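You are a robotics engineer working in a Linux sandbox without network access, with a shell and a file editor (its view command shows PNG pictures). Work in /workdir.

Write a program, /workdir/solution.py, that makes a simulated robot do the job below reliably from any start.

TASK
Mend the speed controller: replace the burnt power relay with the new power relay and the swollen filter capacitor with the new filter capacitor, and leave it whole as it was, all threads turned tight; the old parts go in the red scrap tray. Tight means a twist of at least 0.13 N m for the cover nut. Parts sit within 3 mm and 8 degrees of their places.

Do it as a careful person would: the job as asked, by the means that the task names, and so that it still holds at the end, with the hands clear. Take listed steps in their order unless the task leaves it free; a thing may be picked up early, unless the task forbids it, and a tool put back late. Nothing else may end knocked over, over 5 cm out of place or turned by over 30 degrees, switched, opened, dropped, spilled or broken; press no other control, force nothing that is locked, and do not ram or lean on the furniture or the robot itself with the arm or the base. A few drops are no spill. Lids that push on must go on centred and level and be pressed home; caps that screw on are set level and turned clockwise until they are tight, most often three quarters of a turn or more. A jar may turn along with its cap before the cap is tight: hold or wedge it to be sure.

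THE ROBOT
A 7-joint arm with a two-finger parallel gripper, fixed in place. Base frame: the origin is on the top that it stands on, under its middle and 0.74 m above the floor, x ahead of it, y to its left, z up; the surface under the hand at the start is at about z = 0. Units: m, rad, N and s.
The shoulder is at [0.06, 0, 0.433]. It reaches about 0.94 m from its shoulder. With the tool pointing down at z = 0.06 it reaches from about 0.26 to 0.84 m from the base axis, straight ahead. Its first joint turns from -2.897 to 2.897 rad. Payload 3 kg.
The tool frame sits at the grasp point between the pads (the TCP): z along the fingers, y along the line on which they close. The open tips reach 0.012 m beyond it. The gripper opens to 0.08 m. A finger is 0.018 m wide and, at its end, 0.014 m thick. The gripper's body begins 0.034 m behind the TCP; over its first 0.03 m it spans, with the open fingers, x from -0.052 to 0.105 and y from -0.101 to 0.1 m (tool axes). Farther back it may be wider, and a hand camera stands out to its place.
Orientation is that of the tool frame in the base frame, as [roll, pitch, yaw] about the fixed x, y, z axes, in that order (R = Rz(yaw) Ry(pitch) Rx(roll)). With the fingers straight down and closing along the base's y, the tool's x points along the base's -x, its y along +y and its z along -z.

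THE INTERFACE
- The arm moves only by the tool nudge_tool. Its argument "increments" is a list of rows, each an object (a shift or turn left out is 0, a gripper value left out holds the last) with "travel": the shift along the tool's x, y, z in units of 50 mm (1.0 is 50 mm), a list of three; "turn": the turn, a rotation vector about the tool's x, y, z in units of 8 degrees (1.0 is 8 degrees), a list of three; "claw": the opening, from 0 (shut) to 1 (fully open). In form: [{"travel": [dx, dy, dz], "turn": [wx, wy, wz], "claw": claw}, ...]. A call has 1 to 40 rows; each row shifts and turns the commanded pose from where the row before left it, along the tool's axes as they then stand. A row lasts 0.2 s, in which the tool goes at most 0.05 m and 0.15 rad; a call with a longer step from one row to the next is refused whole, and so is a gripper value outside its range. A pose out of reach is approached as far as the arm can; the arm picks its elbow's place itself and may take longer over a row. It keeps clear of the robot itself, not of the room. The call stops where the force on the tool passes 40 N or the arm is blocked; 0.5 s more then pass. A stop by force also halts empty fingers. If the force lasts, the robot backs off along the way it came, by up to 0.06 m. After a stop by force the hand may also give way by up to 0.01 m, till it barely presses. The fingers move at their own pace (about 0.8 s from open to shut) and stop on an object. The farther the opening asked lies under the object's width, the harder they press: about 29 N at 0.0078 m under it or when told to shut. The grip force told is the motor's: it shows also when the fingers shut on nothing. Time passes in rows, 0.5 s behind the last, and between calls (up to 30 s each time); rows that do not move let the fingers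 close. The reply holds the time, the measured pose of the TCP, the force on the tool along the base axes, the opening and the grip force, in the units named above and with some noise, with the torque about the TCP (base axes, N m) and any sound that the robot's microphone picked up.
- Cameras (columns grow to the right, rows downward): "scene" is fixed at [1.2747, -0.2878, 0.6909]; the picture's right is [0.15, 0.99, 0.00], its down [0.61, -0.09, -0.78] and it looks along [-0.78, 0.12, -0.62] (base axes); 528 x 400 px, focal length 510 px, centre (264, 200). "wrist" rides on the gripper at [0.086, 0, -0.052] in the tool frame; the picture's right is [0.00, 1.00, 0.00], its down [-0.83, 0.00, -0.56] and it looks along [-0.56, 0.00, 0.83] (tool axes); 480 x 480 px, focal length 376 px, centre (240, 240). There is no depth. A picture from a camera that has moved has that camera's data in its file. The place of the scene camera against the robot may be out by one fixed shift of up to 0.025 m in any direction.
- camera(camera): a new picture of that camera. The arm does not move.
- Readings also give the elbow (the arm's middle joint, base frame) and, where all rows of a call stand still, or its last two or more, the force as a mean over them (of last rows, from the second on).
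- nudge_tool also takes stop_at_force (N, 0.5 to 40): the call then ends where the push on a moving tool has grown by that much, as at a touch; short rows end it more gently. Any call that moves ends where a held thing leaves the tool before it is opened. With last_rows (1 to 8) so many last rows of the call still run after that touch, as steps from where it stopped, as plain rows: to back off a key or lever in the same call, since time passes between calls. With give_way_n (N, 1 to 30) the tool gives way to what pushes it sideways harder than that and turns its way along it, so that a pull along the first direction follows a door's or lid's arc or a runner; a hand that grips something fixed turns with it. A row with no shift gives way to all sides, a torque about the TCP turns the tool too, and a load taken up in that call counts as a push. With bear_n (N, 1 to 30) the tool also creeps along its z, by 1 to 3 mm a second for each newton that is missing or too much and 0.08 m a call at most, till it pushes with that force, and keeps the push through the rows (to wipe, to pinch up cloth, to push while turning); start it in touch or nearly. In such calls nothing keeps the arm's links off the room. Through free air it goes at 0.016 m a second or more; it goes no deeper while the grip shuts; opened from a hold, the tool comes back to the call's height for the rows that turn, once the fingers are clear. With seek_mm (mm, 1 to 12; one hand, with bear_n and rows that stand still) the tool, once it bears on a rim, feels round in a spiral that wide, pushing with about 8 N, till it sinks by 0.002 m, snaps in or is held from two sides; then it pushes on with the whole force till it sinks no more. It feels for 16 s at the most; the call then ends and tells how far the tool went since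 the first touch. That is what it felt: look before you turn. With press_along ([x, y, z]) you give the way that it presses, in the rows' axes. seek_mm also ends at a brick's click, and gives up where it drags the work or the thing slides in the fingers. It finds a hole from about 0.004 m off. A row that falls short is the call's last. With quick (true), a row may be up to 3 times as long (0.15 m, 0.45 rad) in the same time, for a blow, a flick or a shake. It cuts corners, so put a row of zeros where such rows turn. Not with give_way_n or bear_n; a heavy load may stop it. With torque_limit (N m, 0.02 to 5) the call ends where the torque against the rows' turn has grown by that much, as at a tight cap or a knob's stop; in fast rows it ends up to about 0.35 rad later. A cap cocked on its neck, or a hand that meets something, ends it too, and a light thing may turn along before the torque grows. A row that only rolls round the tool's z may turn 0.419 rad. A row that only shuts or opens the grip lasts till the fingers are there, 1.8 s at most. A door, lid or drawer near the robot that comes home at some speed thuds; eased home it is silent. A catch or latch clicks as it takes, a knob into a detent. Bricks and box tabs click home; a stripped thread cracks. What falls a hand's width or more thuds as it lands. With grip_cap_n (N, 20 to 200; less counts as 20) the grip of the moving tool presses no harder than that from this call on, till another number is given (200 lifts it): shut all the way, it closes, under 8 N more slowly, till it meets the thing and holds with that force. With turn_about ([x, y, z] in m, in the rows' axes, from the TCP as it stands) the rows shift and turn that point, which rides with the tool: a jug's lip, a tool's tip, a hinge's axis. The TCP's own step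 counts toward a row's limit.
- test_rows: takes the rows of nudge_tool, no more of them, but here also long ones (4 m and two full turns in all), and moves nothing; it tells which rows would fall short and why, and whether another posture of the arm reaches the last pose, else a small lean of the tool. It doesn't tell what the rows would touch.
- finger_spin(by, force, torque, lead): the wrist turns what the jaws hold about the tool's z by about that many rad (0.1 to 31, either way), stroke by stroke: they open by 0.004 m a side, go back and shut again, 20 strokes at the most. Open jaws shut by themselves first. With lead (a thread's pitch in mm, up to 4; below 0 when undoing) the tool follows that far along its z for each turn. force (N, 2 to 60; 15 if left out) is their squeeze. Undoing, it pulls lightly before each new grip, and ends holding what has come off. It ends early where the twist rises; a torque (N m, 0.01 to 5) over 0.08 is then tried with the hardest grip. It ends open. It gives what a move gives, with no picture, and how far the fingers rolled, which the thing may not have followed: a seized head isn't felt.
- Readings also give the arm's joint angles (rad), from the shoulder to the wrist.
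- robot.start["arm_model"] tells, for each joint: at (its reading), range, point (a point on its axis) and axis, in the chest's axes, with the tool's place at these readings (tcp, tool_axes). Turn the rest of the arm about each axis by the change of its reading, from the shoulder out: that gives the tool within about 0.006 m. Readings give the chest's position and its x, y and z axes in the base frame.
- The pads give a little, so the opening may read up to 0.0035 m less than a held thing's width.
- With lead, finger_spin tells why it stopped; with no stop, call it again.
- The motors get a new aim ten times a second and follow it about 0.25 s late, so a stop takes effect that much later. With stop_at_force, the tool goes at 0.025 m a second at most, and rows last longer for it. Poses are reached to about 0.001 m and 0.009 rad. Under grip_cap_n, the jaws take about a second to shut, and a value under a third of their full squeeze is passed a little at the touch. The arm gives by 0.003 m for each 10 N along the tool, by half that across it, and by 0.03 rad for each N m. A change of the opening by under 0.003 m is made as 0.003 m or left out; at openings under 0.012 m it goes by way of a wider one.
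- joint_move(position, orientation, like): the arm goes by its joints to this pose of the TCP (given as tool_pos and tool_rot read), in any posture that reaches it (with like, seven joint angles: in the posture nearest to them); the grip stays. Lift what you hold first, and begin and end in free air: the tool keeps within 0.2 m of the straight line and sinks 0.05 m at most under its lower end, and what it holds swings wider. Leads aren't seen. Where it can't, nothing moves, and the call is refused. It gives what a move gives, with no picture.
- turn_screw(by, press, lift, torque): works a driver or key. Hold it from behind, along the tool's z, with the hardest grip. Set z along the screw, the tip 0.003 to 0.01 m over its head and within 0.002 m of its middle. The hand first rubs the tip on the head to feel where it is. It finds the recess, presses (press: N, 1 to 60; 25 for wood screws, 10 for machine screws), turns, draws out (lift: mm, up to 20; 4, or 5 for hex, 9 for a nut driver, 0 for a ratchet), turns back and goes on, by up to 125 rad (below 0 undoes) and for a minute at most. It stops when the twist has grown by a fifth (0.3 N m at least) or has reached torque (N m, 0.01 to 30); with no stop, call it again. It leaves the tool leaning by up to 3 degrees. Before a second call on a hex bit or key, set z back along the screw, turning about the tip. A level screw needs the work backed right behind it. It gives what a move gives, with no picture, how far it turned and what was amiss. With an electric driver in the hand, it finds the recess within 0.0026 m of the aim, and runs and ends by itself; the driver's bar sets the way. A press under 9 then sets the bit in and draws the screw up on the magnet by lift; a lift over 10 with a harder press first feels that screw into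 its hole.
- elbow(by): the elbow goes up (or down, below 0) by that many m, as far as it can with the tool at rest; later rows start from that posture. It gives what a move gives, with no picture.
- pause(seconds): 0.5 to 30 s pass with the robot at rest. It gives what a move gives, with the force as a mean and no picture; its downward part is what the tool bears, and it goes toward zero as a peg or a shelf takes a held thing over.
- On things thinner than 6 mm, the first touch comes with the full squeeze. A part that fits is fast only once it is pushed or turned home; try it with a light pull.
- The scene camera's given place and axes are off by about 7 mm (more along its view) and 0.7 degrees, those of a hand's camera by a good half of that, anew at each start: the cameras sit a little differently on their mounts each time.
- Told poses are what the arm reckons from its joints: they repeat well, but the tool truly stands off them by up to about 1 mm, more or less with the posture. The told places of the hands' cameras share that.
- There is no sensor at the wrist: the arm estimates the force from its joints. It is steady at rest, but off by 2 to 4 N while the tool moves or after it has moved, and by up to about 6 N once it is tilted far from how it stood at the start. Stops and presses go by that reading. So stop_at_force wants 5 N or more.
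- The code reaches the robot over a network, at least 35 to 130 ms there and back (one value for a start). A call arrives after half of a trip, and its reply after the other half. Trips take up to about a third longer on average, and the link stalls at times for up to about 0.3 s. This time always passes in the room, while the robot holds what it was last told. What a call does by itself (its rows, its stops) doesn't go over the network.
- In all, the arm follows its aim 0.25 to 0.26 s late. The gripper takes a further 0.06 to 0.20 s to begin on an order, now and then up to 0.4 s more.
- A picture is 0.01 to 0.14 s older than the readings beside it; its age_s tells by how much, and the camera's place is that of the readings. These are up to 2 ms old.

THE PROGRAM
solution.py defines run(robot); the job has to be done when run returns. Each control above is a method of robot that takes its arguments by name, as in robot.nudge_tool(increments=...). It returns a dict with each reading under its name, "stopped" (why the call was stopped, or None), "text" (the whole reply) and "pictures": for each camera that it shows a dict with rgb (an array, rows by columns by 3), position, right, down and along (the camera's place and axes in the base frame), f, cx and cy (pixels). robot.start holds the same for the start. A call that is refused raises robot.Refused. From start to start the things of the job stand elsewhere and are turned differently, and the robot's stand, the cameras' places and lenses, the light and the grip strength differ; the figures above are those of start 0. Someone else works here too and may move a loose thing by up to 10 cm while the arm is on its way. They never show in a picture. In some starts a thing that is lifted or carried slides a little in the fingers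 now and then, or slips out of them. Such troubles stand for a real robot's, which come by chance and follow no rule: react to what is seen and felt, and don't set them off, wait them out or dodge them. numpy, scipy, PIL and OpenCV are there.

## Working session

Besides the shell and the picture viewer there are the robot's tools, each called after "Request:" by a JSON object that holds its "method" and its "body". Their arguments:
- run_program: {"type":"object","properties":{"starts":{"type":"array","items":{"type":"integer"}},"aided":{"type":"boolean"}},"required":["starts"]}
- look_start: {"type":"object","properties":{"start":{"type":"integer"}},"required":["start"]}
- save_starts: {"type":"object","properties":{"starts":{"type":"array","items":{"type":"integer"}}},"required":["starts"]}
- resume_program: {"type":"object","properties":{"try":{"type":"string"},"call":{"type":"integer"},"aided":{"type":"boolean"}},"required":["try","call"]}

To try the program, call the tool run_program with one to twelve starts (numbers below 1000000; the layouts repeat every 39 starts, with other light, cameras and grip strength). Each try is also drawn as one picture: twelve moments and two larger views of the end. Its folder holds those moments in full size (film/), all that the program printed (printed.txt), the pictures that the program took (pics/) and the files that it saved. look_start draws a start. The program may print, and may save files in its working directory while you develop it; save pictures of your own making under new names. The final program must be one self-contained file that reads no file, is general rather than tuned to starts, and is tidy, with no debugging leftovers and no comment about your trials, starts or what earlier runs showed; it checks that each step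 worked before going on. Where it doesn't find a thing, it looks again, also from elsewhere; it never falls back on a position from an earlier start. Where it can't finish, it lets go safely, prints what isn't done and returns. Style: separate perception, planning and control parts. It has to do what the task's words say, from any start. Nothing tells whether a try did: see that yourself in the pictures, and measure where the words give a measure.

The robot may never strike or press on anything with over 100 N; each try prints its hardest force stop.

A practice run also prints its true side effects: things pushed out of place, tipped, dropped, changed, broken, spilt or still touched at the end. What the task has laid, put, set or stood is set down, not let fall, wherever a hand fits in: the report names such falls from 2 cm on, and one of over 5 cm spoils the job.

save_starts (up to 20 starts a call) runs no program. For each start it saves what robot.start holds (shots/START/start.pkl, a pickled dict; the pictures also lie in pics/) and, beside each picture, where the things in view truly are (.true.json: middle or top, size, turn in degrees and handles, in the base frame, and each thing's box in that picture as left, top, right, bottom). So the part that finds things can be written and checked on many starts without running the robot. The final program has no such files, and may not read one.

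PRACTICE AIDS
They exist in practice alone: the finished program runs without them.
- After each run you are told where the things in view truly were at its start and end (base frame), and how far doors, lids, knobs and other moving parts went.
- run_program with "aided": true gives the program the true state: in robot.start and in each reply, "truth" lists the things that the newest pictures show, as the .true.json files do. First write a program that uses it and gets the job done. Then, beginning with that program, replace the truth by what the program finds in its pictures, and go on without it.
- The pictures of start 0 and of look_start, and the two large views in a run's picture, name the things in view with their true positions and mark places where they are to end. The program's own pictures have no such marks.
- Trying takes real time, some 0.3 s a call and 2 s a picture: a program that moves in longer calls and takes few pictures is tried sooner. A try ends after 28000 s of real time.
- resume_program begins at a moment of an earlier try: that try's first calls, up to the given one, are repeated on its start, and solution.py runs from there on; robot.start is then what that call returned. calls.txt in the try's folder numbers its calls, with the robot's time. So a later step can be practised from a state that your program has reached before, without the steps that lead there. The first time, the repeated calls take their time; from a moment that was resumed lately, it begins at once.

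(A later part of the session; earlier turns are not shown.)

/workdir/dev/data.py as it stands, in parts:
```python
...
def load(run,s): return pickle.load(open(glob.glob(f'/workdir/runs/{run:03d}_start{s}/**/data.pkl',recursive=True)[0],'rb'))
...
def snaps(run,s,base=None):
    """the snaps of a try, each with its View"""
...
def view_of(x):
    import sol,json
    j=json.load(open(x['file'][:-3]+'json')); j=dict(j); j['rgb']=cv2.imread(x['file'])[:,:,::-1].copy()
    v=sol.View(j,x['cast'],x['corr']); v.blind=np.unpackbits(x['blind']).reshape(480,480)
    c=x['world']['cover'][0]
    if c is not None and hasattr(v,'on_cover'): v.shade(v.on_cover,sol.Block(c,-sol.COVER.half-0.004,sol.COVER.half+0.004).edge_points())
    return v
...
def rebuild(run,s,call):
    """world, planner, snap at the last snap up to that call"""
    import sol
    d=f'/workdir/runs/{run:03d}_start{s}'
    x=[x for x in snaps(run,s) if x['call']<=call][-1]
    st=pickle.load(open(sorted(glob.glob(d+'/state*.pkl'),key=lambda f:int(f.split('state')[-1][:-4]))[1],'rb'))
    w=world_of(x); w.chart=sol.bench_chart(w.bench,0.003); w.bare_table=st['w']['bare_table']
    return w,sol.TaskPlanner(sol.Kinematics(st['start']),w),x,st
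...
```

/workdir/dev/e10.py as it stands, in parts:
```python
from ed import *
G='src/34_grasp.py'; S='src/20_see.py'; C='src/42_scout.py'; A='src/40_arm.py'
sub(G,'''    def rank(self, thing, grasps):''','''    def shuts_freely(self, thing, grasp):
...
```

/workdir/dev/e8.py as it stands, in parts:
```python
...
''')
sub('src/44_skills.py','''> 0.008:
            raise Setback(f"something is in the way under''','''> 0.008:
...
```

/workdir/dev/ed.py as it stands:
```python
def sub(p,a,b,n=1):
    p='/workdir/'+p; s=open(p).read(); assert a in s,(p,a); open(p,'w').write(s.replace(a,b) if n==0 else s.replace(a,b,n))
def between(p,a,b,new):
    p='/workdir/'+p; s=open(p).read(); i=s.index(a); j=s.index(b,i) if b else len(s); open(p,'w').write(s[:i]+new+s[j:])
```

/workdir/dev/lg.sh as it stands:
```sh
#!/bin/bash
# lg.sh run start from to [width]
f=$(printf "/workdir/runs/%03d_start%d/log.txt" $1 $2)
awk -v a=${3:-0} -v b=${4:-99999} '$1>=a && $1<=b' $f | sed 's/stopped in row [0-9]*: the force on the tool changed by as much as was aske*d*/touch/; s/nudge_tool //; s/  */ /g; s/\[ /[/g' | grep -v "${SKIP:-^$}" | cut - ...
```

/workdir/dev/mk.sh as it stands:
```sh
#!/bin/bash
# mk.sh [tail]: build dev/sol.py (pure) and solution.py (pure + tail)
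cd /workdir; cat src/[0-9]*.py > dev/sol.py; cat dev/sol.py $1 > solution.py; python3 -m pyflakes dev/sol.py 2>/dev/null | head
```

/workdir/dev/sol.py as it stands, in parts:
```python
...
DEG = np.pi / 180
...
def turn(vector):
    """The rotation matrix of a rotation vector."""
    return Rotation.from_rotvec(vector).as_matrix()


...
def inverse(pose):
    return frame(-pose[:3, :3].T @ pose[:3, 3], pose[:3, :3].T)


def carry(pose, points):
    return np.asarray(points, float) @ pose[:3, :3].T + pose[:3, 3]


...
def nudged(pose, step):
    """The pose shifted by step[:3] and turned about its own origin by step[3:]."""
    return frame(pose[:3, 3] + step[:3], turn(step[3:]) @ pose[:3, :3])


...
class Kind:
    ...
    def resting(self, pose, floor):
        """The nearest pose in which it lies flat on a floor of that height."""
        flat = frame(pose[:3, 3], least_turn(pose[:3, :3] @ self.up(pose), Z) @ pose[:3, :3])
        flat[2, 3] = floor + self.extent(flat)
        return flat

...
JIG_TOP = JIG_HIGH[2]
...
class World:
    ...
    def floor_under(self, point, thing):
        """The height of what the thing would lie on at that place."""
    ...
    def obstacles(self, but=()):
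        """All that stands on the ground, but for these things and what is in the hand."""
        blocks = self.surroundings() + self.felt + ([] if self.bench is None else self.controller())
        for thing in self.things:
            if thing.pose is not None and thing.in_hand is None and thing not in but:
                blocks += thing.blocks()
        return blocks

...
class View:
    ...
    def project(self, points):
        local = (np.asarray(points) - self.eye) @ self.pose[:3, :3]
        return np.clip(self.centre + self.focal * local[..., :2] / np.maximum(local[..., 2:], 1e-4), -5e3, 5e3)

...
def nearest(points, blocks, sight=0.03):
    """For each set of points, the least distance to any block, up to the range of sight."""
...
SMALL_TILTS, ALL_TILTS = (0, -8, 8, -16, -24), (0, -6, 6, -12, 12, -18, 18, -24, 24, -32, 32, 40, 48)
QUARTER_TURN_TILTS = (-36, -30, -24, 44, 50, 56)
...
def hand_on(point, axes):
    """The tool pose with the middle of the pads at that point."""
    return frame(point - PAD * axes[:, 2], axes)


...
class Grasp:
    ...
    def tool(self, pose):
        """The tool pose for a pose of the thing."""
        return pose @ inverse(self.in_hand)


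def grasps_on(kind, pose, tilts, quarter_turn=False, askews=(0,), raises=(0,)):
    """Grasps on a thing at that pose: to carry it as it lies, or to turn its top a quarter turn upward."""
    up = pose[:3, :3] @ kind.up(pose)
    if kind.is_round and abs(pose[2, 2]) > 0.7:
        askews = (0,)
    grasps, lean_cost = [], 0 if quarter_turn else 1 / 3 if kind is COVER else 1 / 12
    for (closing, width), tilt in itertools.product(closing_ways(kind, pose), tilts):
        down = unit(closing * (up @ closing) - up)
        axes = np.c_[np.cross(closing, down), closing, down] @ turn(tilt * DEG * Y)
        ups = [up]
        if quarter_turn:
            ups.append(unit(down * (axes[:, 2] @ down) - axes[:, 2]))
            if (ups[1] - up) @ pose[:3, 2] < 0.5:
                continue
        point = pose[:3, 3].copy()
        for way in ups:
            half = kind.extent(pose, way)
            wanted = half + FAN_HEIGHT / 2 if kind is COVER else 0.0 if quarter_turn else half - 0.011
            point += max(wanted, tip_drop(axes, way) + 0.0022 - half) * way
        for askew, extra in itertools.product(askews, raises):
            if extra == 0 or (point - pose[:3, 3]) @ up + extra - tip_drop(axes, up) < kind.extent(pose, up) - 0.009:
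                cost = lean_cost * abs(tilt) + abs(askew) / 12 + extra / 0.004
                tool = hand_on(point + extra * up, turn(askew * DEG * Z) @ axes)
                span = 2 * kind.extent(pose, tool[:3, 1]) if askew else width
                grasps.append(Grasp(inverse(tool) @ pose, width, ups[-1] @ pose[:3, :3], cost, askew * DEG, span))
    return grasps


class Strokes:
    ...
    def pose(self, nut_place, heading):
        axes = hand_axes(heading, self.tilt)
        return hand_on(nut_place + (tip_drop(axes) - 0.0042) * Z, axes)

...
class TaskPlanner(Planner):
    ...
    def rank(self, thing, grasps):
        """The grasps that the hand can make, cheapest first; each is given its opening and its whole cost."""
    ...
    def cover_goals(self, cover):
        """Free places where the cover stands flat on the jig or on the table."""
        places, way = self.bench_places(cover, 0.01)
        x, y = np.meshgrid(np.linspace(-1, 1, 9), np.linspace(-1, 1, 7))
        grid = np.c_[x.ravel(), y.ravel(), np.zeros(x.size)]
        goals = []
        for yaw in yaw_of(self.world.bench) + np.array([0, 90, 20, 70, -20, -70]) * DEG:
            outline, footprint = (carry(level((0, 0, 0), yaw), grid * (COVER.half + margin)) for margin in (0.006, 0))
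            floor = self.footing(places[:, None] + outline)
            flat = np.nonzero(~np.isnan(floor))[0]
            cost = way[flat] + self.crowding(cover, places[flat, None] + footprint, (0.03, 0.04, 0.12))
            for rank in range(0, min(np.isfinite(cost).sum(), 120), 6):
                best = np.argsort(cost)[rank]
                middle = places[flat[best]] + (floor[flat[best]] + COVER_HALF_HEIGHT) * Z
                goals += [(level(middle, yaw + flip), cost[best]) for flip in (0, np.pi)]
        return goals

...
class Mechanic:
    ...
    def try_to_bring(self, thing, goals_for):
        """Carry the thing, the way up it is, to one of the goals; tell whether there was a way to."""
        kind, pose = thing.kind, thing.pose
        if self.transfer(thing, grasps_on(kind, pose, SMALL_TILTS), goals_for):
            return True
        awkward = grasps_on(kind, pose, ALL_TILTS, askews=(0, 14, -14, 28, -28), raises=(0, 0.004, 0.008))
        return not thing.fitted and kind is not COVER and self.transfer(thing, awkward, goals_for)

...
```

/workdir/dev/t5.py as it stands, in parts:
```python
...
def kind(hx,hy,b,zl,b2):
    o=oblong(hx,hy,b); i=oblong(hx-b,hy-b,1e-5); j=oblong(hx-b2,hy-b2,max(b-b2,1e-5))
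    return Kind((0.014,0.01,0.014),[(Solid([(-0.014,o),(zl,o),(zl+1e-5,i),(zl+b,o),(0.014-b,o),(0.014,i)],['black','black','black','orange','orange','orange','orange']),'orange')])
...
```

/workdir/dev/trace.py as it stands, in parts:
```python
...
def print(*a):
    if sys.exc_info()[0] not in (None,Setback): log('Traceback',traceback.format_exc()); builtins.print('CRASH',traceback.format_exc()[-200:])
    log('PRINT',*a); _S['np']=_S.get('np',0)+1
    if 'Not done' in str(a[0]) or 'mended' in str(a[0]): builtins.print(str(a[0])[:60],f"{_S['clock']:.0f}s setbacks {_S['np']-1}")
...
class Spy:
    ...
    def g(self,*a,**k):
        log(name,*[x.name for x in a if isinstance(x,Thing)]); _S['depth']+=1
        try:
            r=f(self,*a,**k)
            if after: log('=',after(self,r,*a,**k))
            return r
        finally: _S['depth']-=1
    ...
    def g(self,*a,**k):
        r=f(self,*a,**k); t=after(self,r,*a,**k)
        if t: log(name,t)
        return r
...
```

View /workdir/tmp/m1.png

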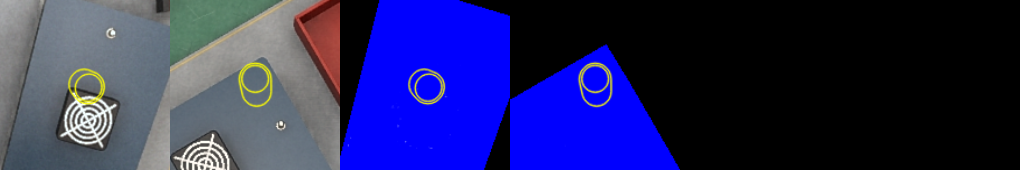

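```bash
cd /workdir/dev; cat > t45.py <<'E'
import sol,numpy as np
from sol import *
from data import *
np.set_printoptions(precision=1,suppress=True,linewidth=200)
w,pl,x,st=rebuild(34,98,428)
t=w.new_capacitor
for G in (grasps_on(t.kind,t.pose,QUARTER_TURN_TILTS,True),grasps_on(t.kind,t.pose,SMALL_TILTS),grasps_on(t.kind,t.pose,ALL_TILTS,askews=(0,14,-14,28,-28),raises=(0,0.004,0.008))):
    R=pl.rank(t,G); print(len(G),len(R),[(round(g.width*1000),round(g.askew/DEG),round(g.cost,1),round(np.degrees(np.arcsin(g.tool(t.pose)[2,0])))) for g in R[:6]])
E
python3 t45.py; tail -5 plansim.py; timeout 560 python3 plansim.py $(seq 0 38) > ../tmp/ps.txt; wc -l ../tmp/ps.txt; grep FAIL ../tmp/ps.txt
```

```text
6 0 []
20 0 []
760 2 [(30, 0, np.float64(8.0), 48), (30, 14, np.float64(9.0), 48)]
    return f'{s} '+' '.join(out)+f' {time.time()-t0:.0f}s'
if __name__=='__main__':
    from multiprocessing import Pool
    with Pool(2) as p:
        for r in p.imap(sim,map(int,sys.argv[1:])): print(r,flush=True)
39 ../tmp/ps.txt
```

```bash
cd /workdir/dev; cat > t46.py <<'E'
import sol,numpy as np,sys,pickle,time
from sol import *
from data import *
from multiprocessing import Pool
def one(a):
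    run,s=a; rng=np.random.default_rng(s); out=[]
    S=snaps(run,s)
    for name in ('new relay','new capacitor','first nut'):
        xs=[x for x in S if 'inspect' in x['by'] and 'take_upright' in x['by'] and not x['world'][name][2] and x['world'][name][0] is not None and np.linalg.norm(view_of(x).project(x['world'][name][0][:3,3])-[240,200])<40]
        if not xs: continue
        w,pl,x,st=rebuild(run,s,xs[0]['call']); t=[t for t in w.things if t.name==name][0]; p0=t.pose; n=0
        while n<12:
            a=rng.uniform(0,2*np.pi); p=nudged(p0,np.r_[rng.uniform(0.04,0.1)*np.array([np.cos(a),np.sin(a),0]),0,0,rng.uniform(-0.5,0.5)])
            fl=w.floor_under(p[:3,3],t)
            if fl>JIG_TOP or carry(inverse(w.bench),p[:3,3])[1]<-0.2: continue
            t.pose=t.kind.resting(p,fl); x_,y_,z_=t.kind.half
            pts=carry(t.pose,t.kind.marks[0][0].corners); d=nearest(pts,w.obstacles([t]))
            if d<0.002: continue
            n+=1; r=0
            if d<0.03:
                if pl.rank(t,grasps_on(t.kind,t.pose,SMALL_TILTS)): r=0
                elif pl.rank(t,grasps_on(t.kind,t.pose,ALL_TILTS,askews=(0,14,-14,28,-28),raises=(0,0.004,0.008))): r=1
                else: r=2
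            out.append((run,s,xs[0]['call'],name,t.pose,d,r))
    return out
if __name__=='__main__':
    J=[(34,s) for s in (90,91,92,93,94,95,96,97,99,101)]+[(32,s) for s in range(78,89)]
    with Pool(2) as p: O=sum(p.map(one,J),[])
    pickle.dump(O,open('../tmp/moves.pkl','wb'))
    print(len(O),np.bincount([o[-1] for o in O]))
    for o in O:
        if o[-1]==2: print(o[:4],round(o[5]*1000),(carry(inverse(snaps(*o[:2])[-1]['bench']),o[4][:3,3])*1000).round())
E
time timeout 570 python3 t46.py
```

```text
756 [659  86  11]
(34, 93, 230, 'new relay') 10 [-205.  -27.   18.]
(34, 93, 230, 'new relay') 5 [-198.  -22.   18.]
(34, 93, 230, 'new relay') 10 [-207.  -28.   18.]
(34, 95, 657, 'first nut') 2 [177. -76.  14.]
(34, 97, 645, 'first nut') 8 [130. -31.  14.]
(34, 99, 631, 'first nut') 6 [130.  12.  14.]
(34, 99, 631, 'first nut') 3 [97. -6. 14.]
(32, 78, 497, 'first nut') 9 [ 112. -149.    6.]
(32, 78, 497, 'first nut') 6 [135. -29.  14.]
(32, 80, 493, 'first nut') 18 [ 114. -131.    7.]
(32, 80, 493, 'first nut') 13 [117. -14.  15.]
real	3m43.377s
user	6m55.217s
sys	0m5.999s
```

```bash
cd /workdir/dev; cat > e14.py <<'E'
from ed import *
G='src/34_grasp.py'; K='src/44_skills.py'
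sub(G,'''def grasps_on(kind, pose, tilts, quarter_turn=False, askews=(0,), raises=(0,)):
    """Grasps on a thing at that pose: to carry it as it lies, or to turn its top a quarter turn upward."""
    up = pose[:3, :3] @ kind.up(pose)
    if kind.is_round and abs(pose[2, 2]) > 0.7:
        askews = (0,)
''','''def grasps_on(kind, pose, tilts, quarter_turn=False, awkward=False):
    """Grasps on a thing at that pose: to carry it as it lies, or to turn its top a quarter turn upward.

    Awkward ones, for tight spots, may be askew, higher up and to one side.
    """
    up = pose[:3, :3] @ kind.up(pose)
    askews = (0, 14, -14, 28, -28) if awkward and not (kind.is_round and abs(pose[2, 2]) > 0.7) else (0,)
    raises, sides = ((0, 0.004, 0.008), (0, 0.005, -0.005)) if awkward else ((0,), (0,))
''')
sub(G,'''        for askew, extra in itertools.product(askews, raises):''','''        for askew, extra, side in itertools.product(askews, raises, sides):''')
sub(G,'''abs(askew) / 12 + extra / 0.004
                tool = hand_on(point + extra * up, turn(askew * DEG * Z) @ axes)''','''abs(askew) / 12 + extra / 0.004 + abs(side) / 0.003
                tool = hand_on(point + extra * up + side * np.cross(closing, up), turn(askew * DEG * Z) @ axes)''')
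sub(K,'''        awkward = grasps_on(kind, pose, ALL_TILTS, askews=(0, 14, -14, 28, -28), raises=(0, 0.004, 0.008))
''','''        awkward = grasps_on(kind, pose, ALL_TILTS, awkward=True)
''')
E
python3 e14.py; cd ..; dev/mk.sh dev/trace.py; cd dev; awk 'length>120' sol.py; sed -i 's/askews=(0,14,-14,28,-28),raises=(0,0.004,0.008)/awkward=True/' t45.py t46.py; python3 t45.py; cat > t47.py <<'E'
import sol,numpy as np,pickle,time
from sol import *
from data import *
for o in pickle.load(open('../tmp/moves.pkl','rb')):
    if o[-1]<2: continue
    w,pl,x,st=rebuild(*o[:3]); t=[t for t in w.things if t.name==o[3]][0]; t.pose=o[4]; t0=time.time()
    R=pl.rank(t,grasps_on(t.kind,t.pose,ALL_TILTS,awkward=True)); t1=time.time()-t0
    R2=pl.rank(t,grasps_on(t.kind,t.pose,(-40,-48,56),awkward=True))
    print(o[:4],len(R),len(R2),round(t1,1))
E
python3 t47.py
```

```text
6 0 []
20 0 []
2280 60 [(30, 14, np.float64(4.5), 0), (30, 14, np.float64(4.6), 0), (30, 14, np.float64(4.7), 6), (30, 14, np.float64(4.9), -6), (30, 14, np.float64(5.1), 12), (30, 14, np.float64(5.4), -12)]
(34, 93, 230, 'new relay') 0 0 2.4
(34, 93, 230, 'new relay') 0 0 2.4
(34, 93, 230, 'new relay') 0 0 2.2
(34, 95, 657, 'first nut') 9 1 2.5
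(34, 97, 645, 'first nut') 2 0 2.6
(34, 99, 631, 'first nut') 2 0 2.3
(34, 99, 631, 'first nut') 5 0 2.2
(32, 78, 497, 'first nut') 0 0 3.0
(32, 78, 497, 'first nut') 1 0 2.8
(32, 80, 493, 'first nut') 1 0 2.6
(32, 80, 493, 'first nut') 0 0 2.6
```

```bash
cd /workdir; sed -i "s/^RESUMES=.*/RESUMES={598:('034_start98',375),556:('034_start100',343)}/" dev/trace.py; dev/mk.sh dev/trace.py; SKIP='stroke\|creep\|worn\|lettering' dev/lg.sh 34 99 205 250 150; SKIP='creep\|worn\|lettering\|take_stock' dev/lg.sh 34 99 745 800 150
```

```text
 205 422.5 release [139.3 -90.1 23.6] up166 yaw107
 206 423.9 STEP take off the cover
 216 433.1 take_stock scrap tray [208. -24.7 19. ] up0 yaw134 err[-0.7 -0.7 0. ] t0 | first nut [139.7 69.7 14.5] up0 yaw45 err[-0.6 -0.2 -0.5] t0 | s
 216 433.1 pick cover
 220 438.1 recheck cover [0.6 -0.5 48. ] up0 yaw-0 err[-1.8 0.7 0. ] t0 m0.98
 223 443.1 lower left -0.0 off[0.1 0. ] F[-0.9, -0.1, 0.2]
 224 444.4 grip o0.0397 f42.1 tilt-0 askew0 planned[-0.1 0.1 42.1]
 227 448.1 measure_load [-0.7 0.5 41.5] pitch1.4 m0.80 cover [1.4 -0. 119.4] up2 yaw0 err[-1.9 -0.1 0.4] t0
 227 448.1 put_down
 232 461.4 measure_load [-0.8 0.5 41.6] pitch1.4 m0.81 cover [370.2 -90.1 63. ] up0 yaw-110 err[-1.7 0. 1. ] t1
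 233 463.5 ! touch F [-1.5, 1.0, -1.8] z 0.0798 o 0.0397
 234 464.4 ! touch F [0.2, 0.0, -1.0] z 0.0796 o 0.0397
 234 464.4 lower left 9.9 off[-0.2 0.1] F[0.2, 0.0, -1.0]
 234 464.4 PRINT take off the cover: something is in the way under the cover
 234 464.4 let_go
 238 468.1 measure_load [-0.8 0.5 41.6] pitch1.7 m0.78 cover [370.3 -89.6 112.9] up0 yaw-110 err[-1.4 -0.4 0.9] t1
 238 468.1 put_down
 238 468.1 PRINT take off the cover: the hand gets to no place for the cover
 238 468.1 let_go
 242 471.2 measure_load [-0.9 0.5 41.6] pitch1.7 m0.78 cover [370.5 -89.8 117.9] up0 yaw-110 err[-1.7 -0.5 0.9] t1
 242 471.2 put_down
 243 476.1 ! touch F [0.1, 0.0, -2.3] z 0.0793 o 0.0397
 244 477.0 ! touch F [-2.5, -0.1, -1.5] z 0.0785 o 0.0397
 244 477.0 lower left 78.5 off[-0.2 -0.4] F[-2.5, -0.1, -1.5]
 245 478.0 release [369.8 -90. 78.6] up179 yaw70
 747 1177.8 measure_fixture [63.8 -0.3 82.3] up0 yaw-167 moved [-0.2 0.4 -0.7] m0.99
 747 1177.8 STEP tighten the second nut
 747 1177.8 start_nut second nut
 747 1177.8 strokes tilt-14 span1.6
 747 1177.8 take_upright second nut
 757 1191.0 inspect second nut
 766 1206.5 = second nut [139.3 -91.4 14.5] up0 yaw135 err[-1.8 0.1 -0.5] t0
 766 1206.5 pick second nut
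 771 1215.9 recheck second nut [140. -91.3 14.5] up0 yaw135 err[-2.3 -0.5 -0.5] t0 m1.0
 774 1220.9 lower left -0.8 off[-0.3 -0.1] F[-1.2, 0.1, 1.3]
 775 1222.2 PRINT tighten the second nut: the jaws missed the second nut
 775 1222.2 let_go
 778 1226.3 start_nut second nut
 778 1226.3 strokes tilt-14 span1.6
 778 1226.3 take_upright second nut
 788 1239.1 inspect second nut
 797 1250.5 = second nut [44.1 -102.5 14.5] up0 yaw135 err[-2.3 0.1 -0.5] t0
 797 1250.5 pick second nut
```

Request:
{"method": "resume_program", "body": {"try": "034_start98", "call": 375, "aided": true}}

```text
start 98: the program ran to its end; ended at 1391 s after 526 calls; force stops 0; side effects: none; picture: runs/035_start98/film.png
truly, at the start (base frame, m): vented cover middle [0.407, 0.527, 0.055], turned -135.0 degrees; cover nut middle [0.452, 0.572, 0.083], turned -135.0 degrees; cover nut middle [0.361, 0.481, 0.083], turned -135.0 degrees; new power relay middle [0.286, 0.471, 0.018], turned -83.0 degrees; new filter capacitor middle [0.186, 0.466, 0.019], turned -49.0 degrees; red scrap tray top [0.297, 0.368, 0.012], turned 45.0 degrees; scrap tray middle [0.297, 0.368, 0.019], turned -135.0 degrees; speed controller base middle [0.407, 0.527, 0.045], turned -135.0 degrees
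truly, at the end (base frame, m): vented cover middle [0.407, 0.525, 0.055], turned -135.0 degrees; cover nut middle [0.453, 0.571, 0.083], turned -87.0 degrees; cover nut middle [0.362, 0.481, 0.083], turned -180.0 degrees; burnt power relay middle [0.319, 0.387, 0.026], turned 30.0 degrees; swollen filter capacitor middle [0.276, 0.344, 0.029], turned -180.0 degrees; red scrap tray top [0.298, 0.367, 0.012], turned 45.0 degrees; scrap tray middle [0.298, 0.367, 0.019], turned -135.0 degrees; speed controller base middle [0.407, 0.526, 0.045], turned -135.0 degrees; repair jig middle [0.4, 0.533, 0.006], turned -135.0 degrees; speed controller leaflet middle [0.601, 0.372, 0.133], turned -132.0 degrees; yellow bench cloth middle [0.341, 0.075, 0.024], its own corners [[0.407, 0.05, 0.002], [0.348, -0.016, 0.021], [0.248, 0.065, 0.014], [0.466, 0.108, 0.001]], 17% lying open
The controller is mended. 1391s setbacks 2
```

Request:
{"method": "resume_program", "body": {"try": "034_start100", "call": 343, "aided": true}}

```text
start 100: the program ran to its end; ended at 1224 s after 446 calls; force stops 0; side effects: none; picture: runs/036_start100/film.png
truly, at the start (base frame, m): vented cover middle [0.336, 0.668, 0.055], turned -135.0 degrees; cover nut middle [0.381, 0.713, 0.083], turned -135.0 degrees; cover nut middle [0.291, 0.623, 0.083], turned -135.0 degrees; new power relay middle [0.209, 0.707, 0.018], turned 23.0 degrees; new filter capacitor middle [0.091, 0.588, 0.019], turned -52.0 degrees; red scrap tray top [0.19, 0.53, 0.012], turned 163.0 degrees; scrap tray middle [0.19, 0.53, 0.019], turned -17.0 degrees
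truly, at the end (base frame, m): vented cover middle [0.336, 0.667, 0.055], turned -135.0 degrees; cover nut middle [0.381, 0.712, 0.083], turned -95.0 degrees; cover nut middle [0.29, 0.623, 0.083], turned 126.0 degrees; burnt power relay middle [0.162, 0.538, 0.026], turned -31.0 degrees; swollen filter capacitor middle [0.218, 0.521, 0.029], turned 120.0 degrees; red scrap tray top [0.19, 0.53, 0.012], turned 163.0 degrees; scrap tray middle [0.19, 0.53, 0.019], turned -17.0 degrees; speed controller base middle [0.336, 0.668, 0.045], turned -135.0 degrees; repair jig middle [0.329, 0.675, 0.006], turned -135.0 degrees; speed controller leaflet middle [0.529, 0.461, 0.133], turned -123.0 degrees; yellow bench cloth middle [0.27, 0.217, 0.024], its own corners [[0.336, 0.191, 0.002], [0.277, 0.126, 0.021], [0.177, 0.207, 0.014], [0.395, 0.25, 0.001]], 17% lying open
The controller is mended. 1224s setbacks 0
```

```bash
cd /workdir; grep take_stock runs/034_start99/log.txt | awk '$1>200 && $1<330' | sed 's/  */ /g; s/first nut.*new capacitor/cap/; s/scrap tray[^|]*|//' | cut -c1-220;  SKIP='stroke\|creep\|worn\|lettering\|take_stock' dev/lg.sh 34 99 245 310 150; cd dev; python3 - <<'E'
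import sol,numpy as np
from data import *
np.set_printoptions(precision=0,suppress=True)
for x in snaps(34,99):
    if 206<x['call']<300:
        print(x['call'],[(q['name'][:10],sol.carry(sol.inverse(x['bench']),q['centre'])*1000,q['tilt']) for q in x['truth'] if q['name'] in ('new filter capacitor','vented cover')])
E
```

```text
 216 433.1 take_stock  cap [ 169.1 -197.2 11. ] up90 yaw-120 err[-1. -0.1 0. ] t90
 256 488.6 take_stock cover [370.4 -90.2 36.9] up0 yaw-110 err[ 0.1 -0.2 4.9] t4 |  cap [ 169.1 -197.2 11. ] up90 yaw-120 err[-1. -0.1 0. ] t90
 265 495.8 take_stock cover [370.4 -90.2 36.9] up0 yaw-110 err[ 0.1 -0.2 4.9] t4 |  cap [ 169.1 -197.2 11. ] up90 yaw-120 err[-1. -0.1 0. ] t90
 297 539.7 take_stock cover [370.4 -90.2 36.9] up0 yaw-110 err[ 0.1 -0.2 4.9] t4 |  cap [ 169.1 -197.2 11. ] up90 yaw-120 err[-1. -0.1 0. ] t90 | burnt relay [228.6 -45.8 26. ] up0 yaw135
 245 478.0 release [369.8 -90. 78.6] up179 yaw70
 256 488.6 STEP scrap the burnt relay
 265 495.8 pick burnt relay
 269 501.8 recheck burnt relay [-24.3 -20.3 46. ] up0 yaw-0 err[-1.2 1.3 0. ] t0 m0.97
 272 506.8 lower left -0.7 off[0. -0.4] F[-0.5, 1.2, 1.2]
 273 507.9 grip o0.0192 f41.7 tilt8 askew0 planned[-0.2 -0.6 9. ]
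 274 509.7 ! pop F [-1.0, -0.4, 0.6] z 0.0894 o 0.0192
 276 510.4 measure_load [-1.1 0.4 9.6] pitch7.6 m0.97 burnt relay [-23.7 -20.3 80.1] up0 yaw-0 err[-1.6 -0.1 -0.9] t0
 276 510.4 put_down
 283 521.1 measure_load [-1.2 0.4 9.7] pitch7.2 m0.94 burnt relay [229.3 -46. 61.4] up1 yaw135 err[-1.8 0.3 -0.6] t0
 285 524.7 ! touch F [-0.7, 0.6, 2.3] z 0.0352 o 0.0192
 285 524.7 lower left -0.7 off[0.5 -0.2] F[-0.7, 0.6, 2.3]
 286 525.9 release [228.9 -45.4 35.1] up172 yaw-45
 287 527.2 STEP fit the new relay
 287 527.2 plug_in new relay
 287 527.2 take_upright new relay
 297 539.7 inspect new relay
 306 554.1 = new relay [32.2 100.4 18. ] up90 yaw-155 err[-1.9 0.9 -0. ] t90
 306 554.1 lay_better new relay
 306 554.1 pick new relay
 310 562.3 recheck new relay [32. 100.5 18. ] up90 yaw-155 err[-1.7 1. -0. ] t90 m0.69
210 [('vented cov', array([-0.,  1., 55.]), 0), ('new filter', array([ 168., -197.,   11.]), 90)]
213 [('vented cov', array([-0.,  1., 55.]), 0), ('new filter', array([ 168., -197.,   11.]), 90)]
216 [('vented cov', array([-0.,  1., 55.]), 0), ('new filter', array([ 168., -197.,   11.]), 90)]
220 [('vented cov', array([-0.,  1., 55.]), 0), ('new filter', array([ 168., -197.,   11.]), 90)]
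227 [('vented cov', array([ -0.,   1., 126.]), 0), ('new filter', array([ 168., -197.,   11.]), 90)]
232 [('vented cov', array([369., -89.,  69.]), 1), ('new filter', array([ 168., -197.,   11.]), 90)]
238 [('vented cov', array([369., -89., 119.]), 1), ('new filter', array([ 168., -197.,   11.]), 90)]
242 [('vented cov', array([369., -89., 124.]), 1), ('new filter', array([ 168., -197.,   11.]), 90)]
250 [('vented cov', array([370., -90.,  39.]), 4), ('new filter', array([ 168., -197.,   11.]), 90)]
253 [('vented cov', array([370., -90.,  39.]), 4), ('new filter', array([ 168., -197.,   11.]), 90)]
256 [('vented cov', array([370., -90.,  39.]), 4), ('new filter', array([ 168., -197.,   11.]), 90)]
259 [('vented cov', array([370., -90.,  39.]), 4), ('new filter', array([ 168., -197.,   11.]), 90)]
262 [('vented cov', array([370., -90.,  39.]), 4), ('new filter', array([ 168., -197.,   11.]), 90)]
265 [('vented cov', array([370., -90.,  39.]), 4), ('new filter', array([ 168., -197.,   11.]), 90)]
269 [('vented cov', array([370., -90.,  39.]), 4), ('new filter', array([ 168., -197.,   11.]), 90)]
276 [('vented cov', array([370., -90.,  39.]), 4), ('new filter', array([ 168., -197.,   11.]), 90)]
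281 [('vented cov', array([370., -90.,  39.]), 4), ('new filter', array([ 168., -197.,   11.]), 90)]
283 [('vented cov', array([370., -90.,  39.]), 4), ('new filter', array([ 168., -197.,   11.]), 90)]
291 [('vented cov', array([370., -90.,  39.]), 4), ('new filter', array([ 168., -197.,   11.]), 90)]
294 [('vented cov', array([370., -90.,  39.]), 4), ('new filter', array([ 168., -197.,   11.]), 90)]
297 [('vented cov', array([370., -90.,  39.]), 4), ('new filter', array([ 168., -197.,   11.]), 90)]
```

```bash
cd /workdir/dev; cat > e15.py <<'E'
from ed import *
G='src/34_grasp.py'
sub(G,'np.linspace(-1, 1, 9), np.linspace(-1, 1, 7)','np.linspace(-1, 1, 19), np.linspace(-1, 1, 13)')
sub(G,'for margin in (0.006, 0))','for margin in (0.007, 0))')
E
python3 e15.py; cd ..; dev/mk.sh dev/trace.py; cd dev; python3 - <<'E'
import sol,sol_old,numpy as np,time
from data import *
w,pl,x,st=rebuild(34,99,216); t=time.time(); G=pl.cover_goals(w.cover); print(len(G),time.time()-t)
E
timeout 560 python3 plansim.py $(seq 0 38) > ../tmp/ps.txt; wc -l ../tmp/ps.txt; grep FAIL ../tmp/ps.txt
```

```text
120 2.2966079711914062
30 ../tmp/ps.txt
```

```bash
cd /workdir/dev; timeout 560 python3 plansim.py $(seq 30 38) > ../tmp/ps2.txt; wc -l ../tmp/ps2.txt; grep FAIL ../tmp/ps2.txt
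```

```text
9 ../tmp/ps2.txt
```

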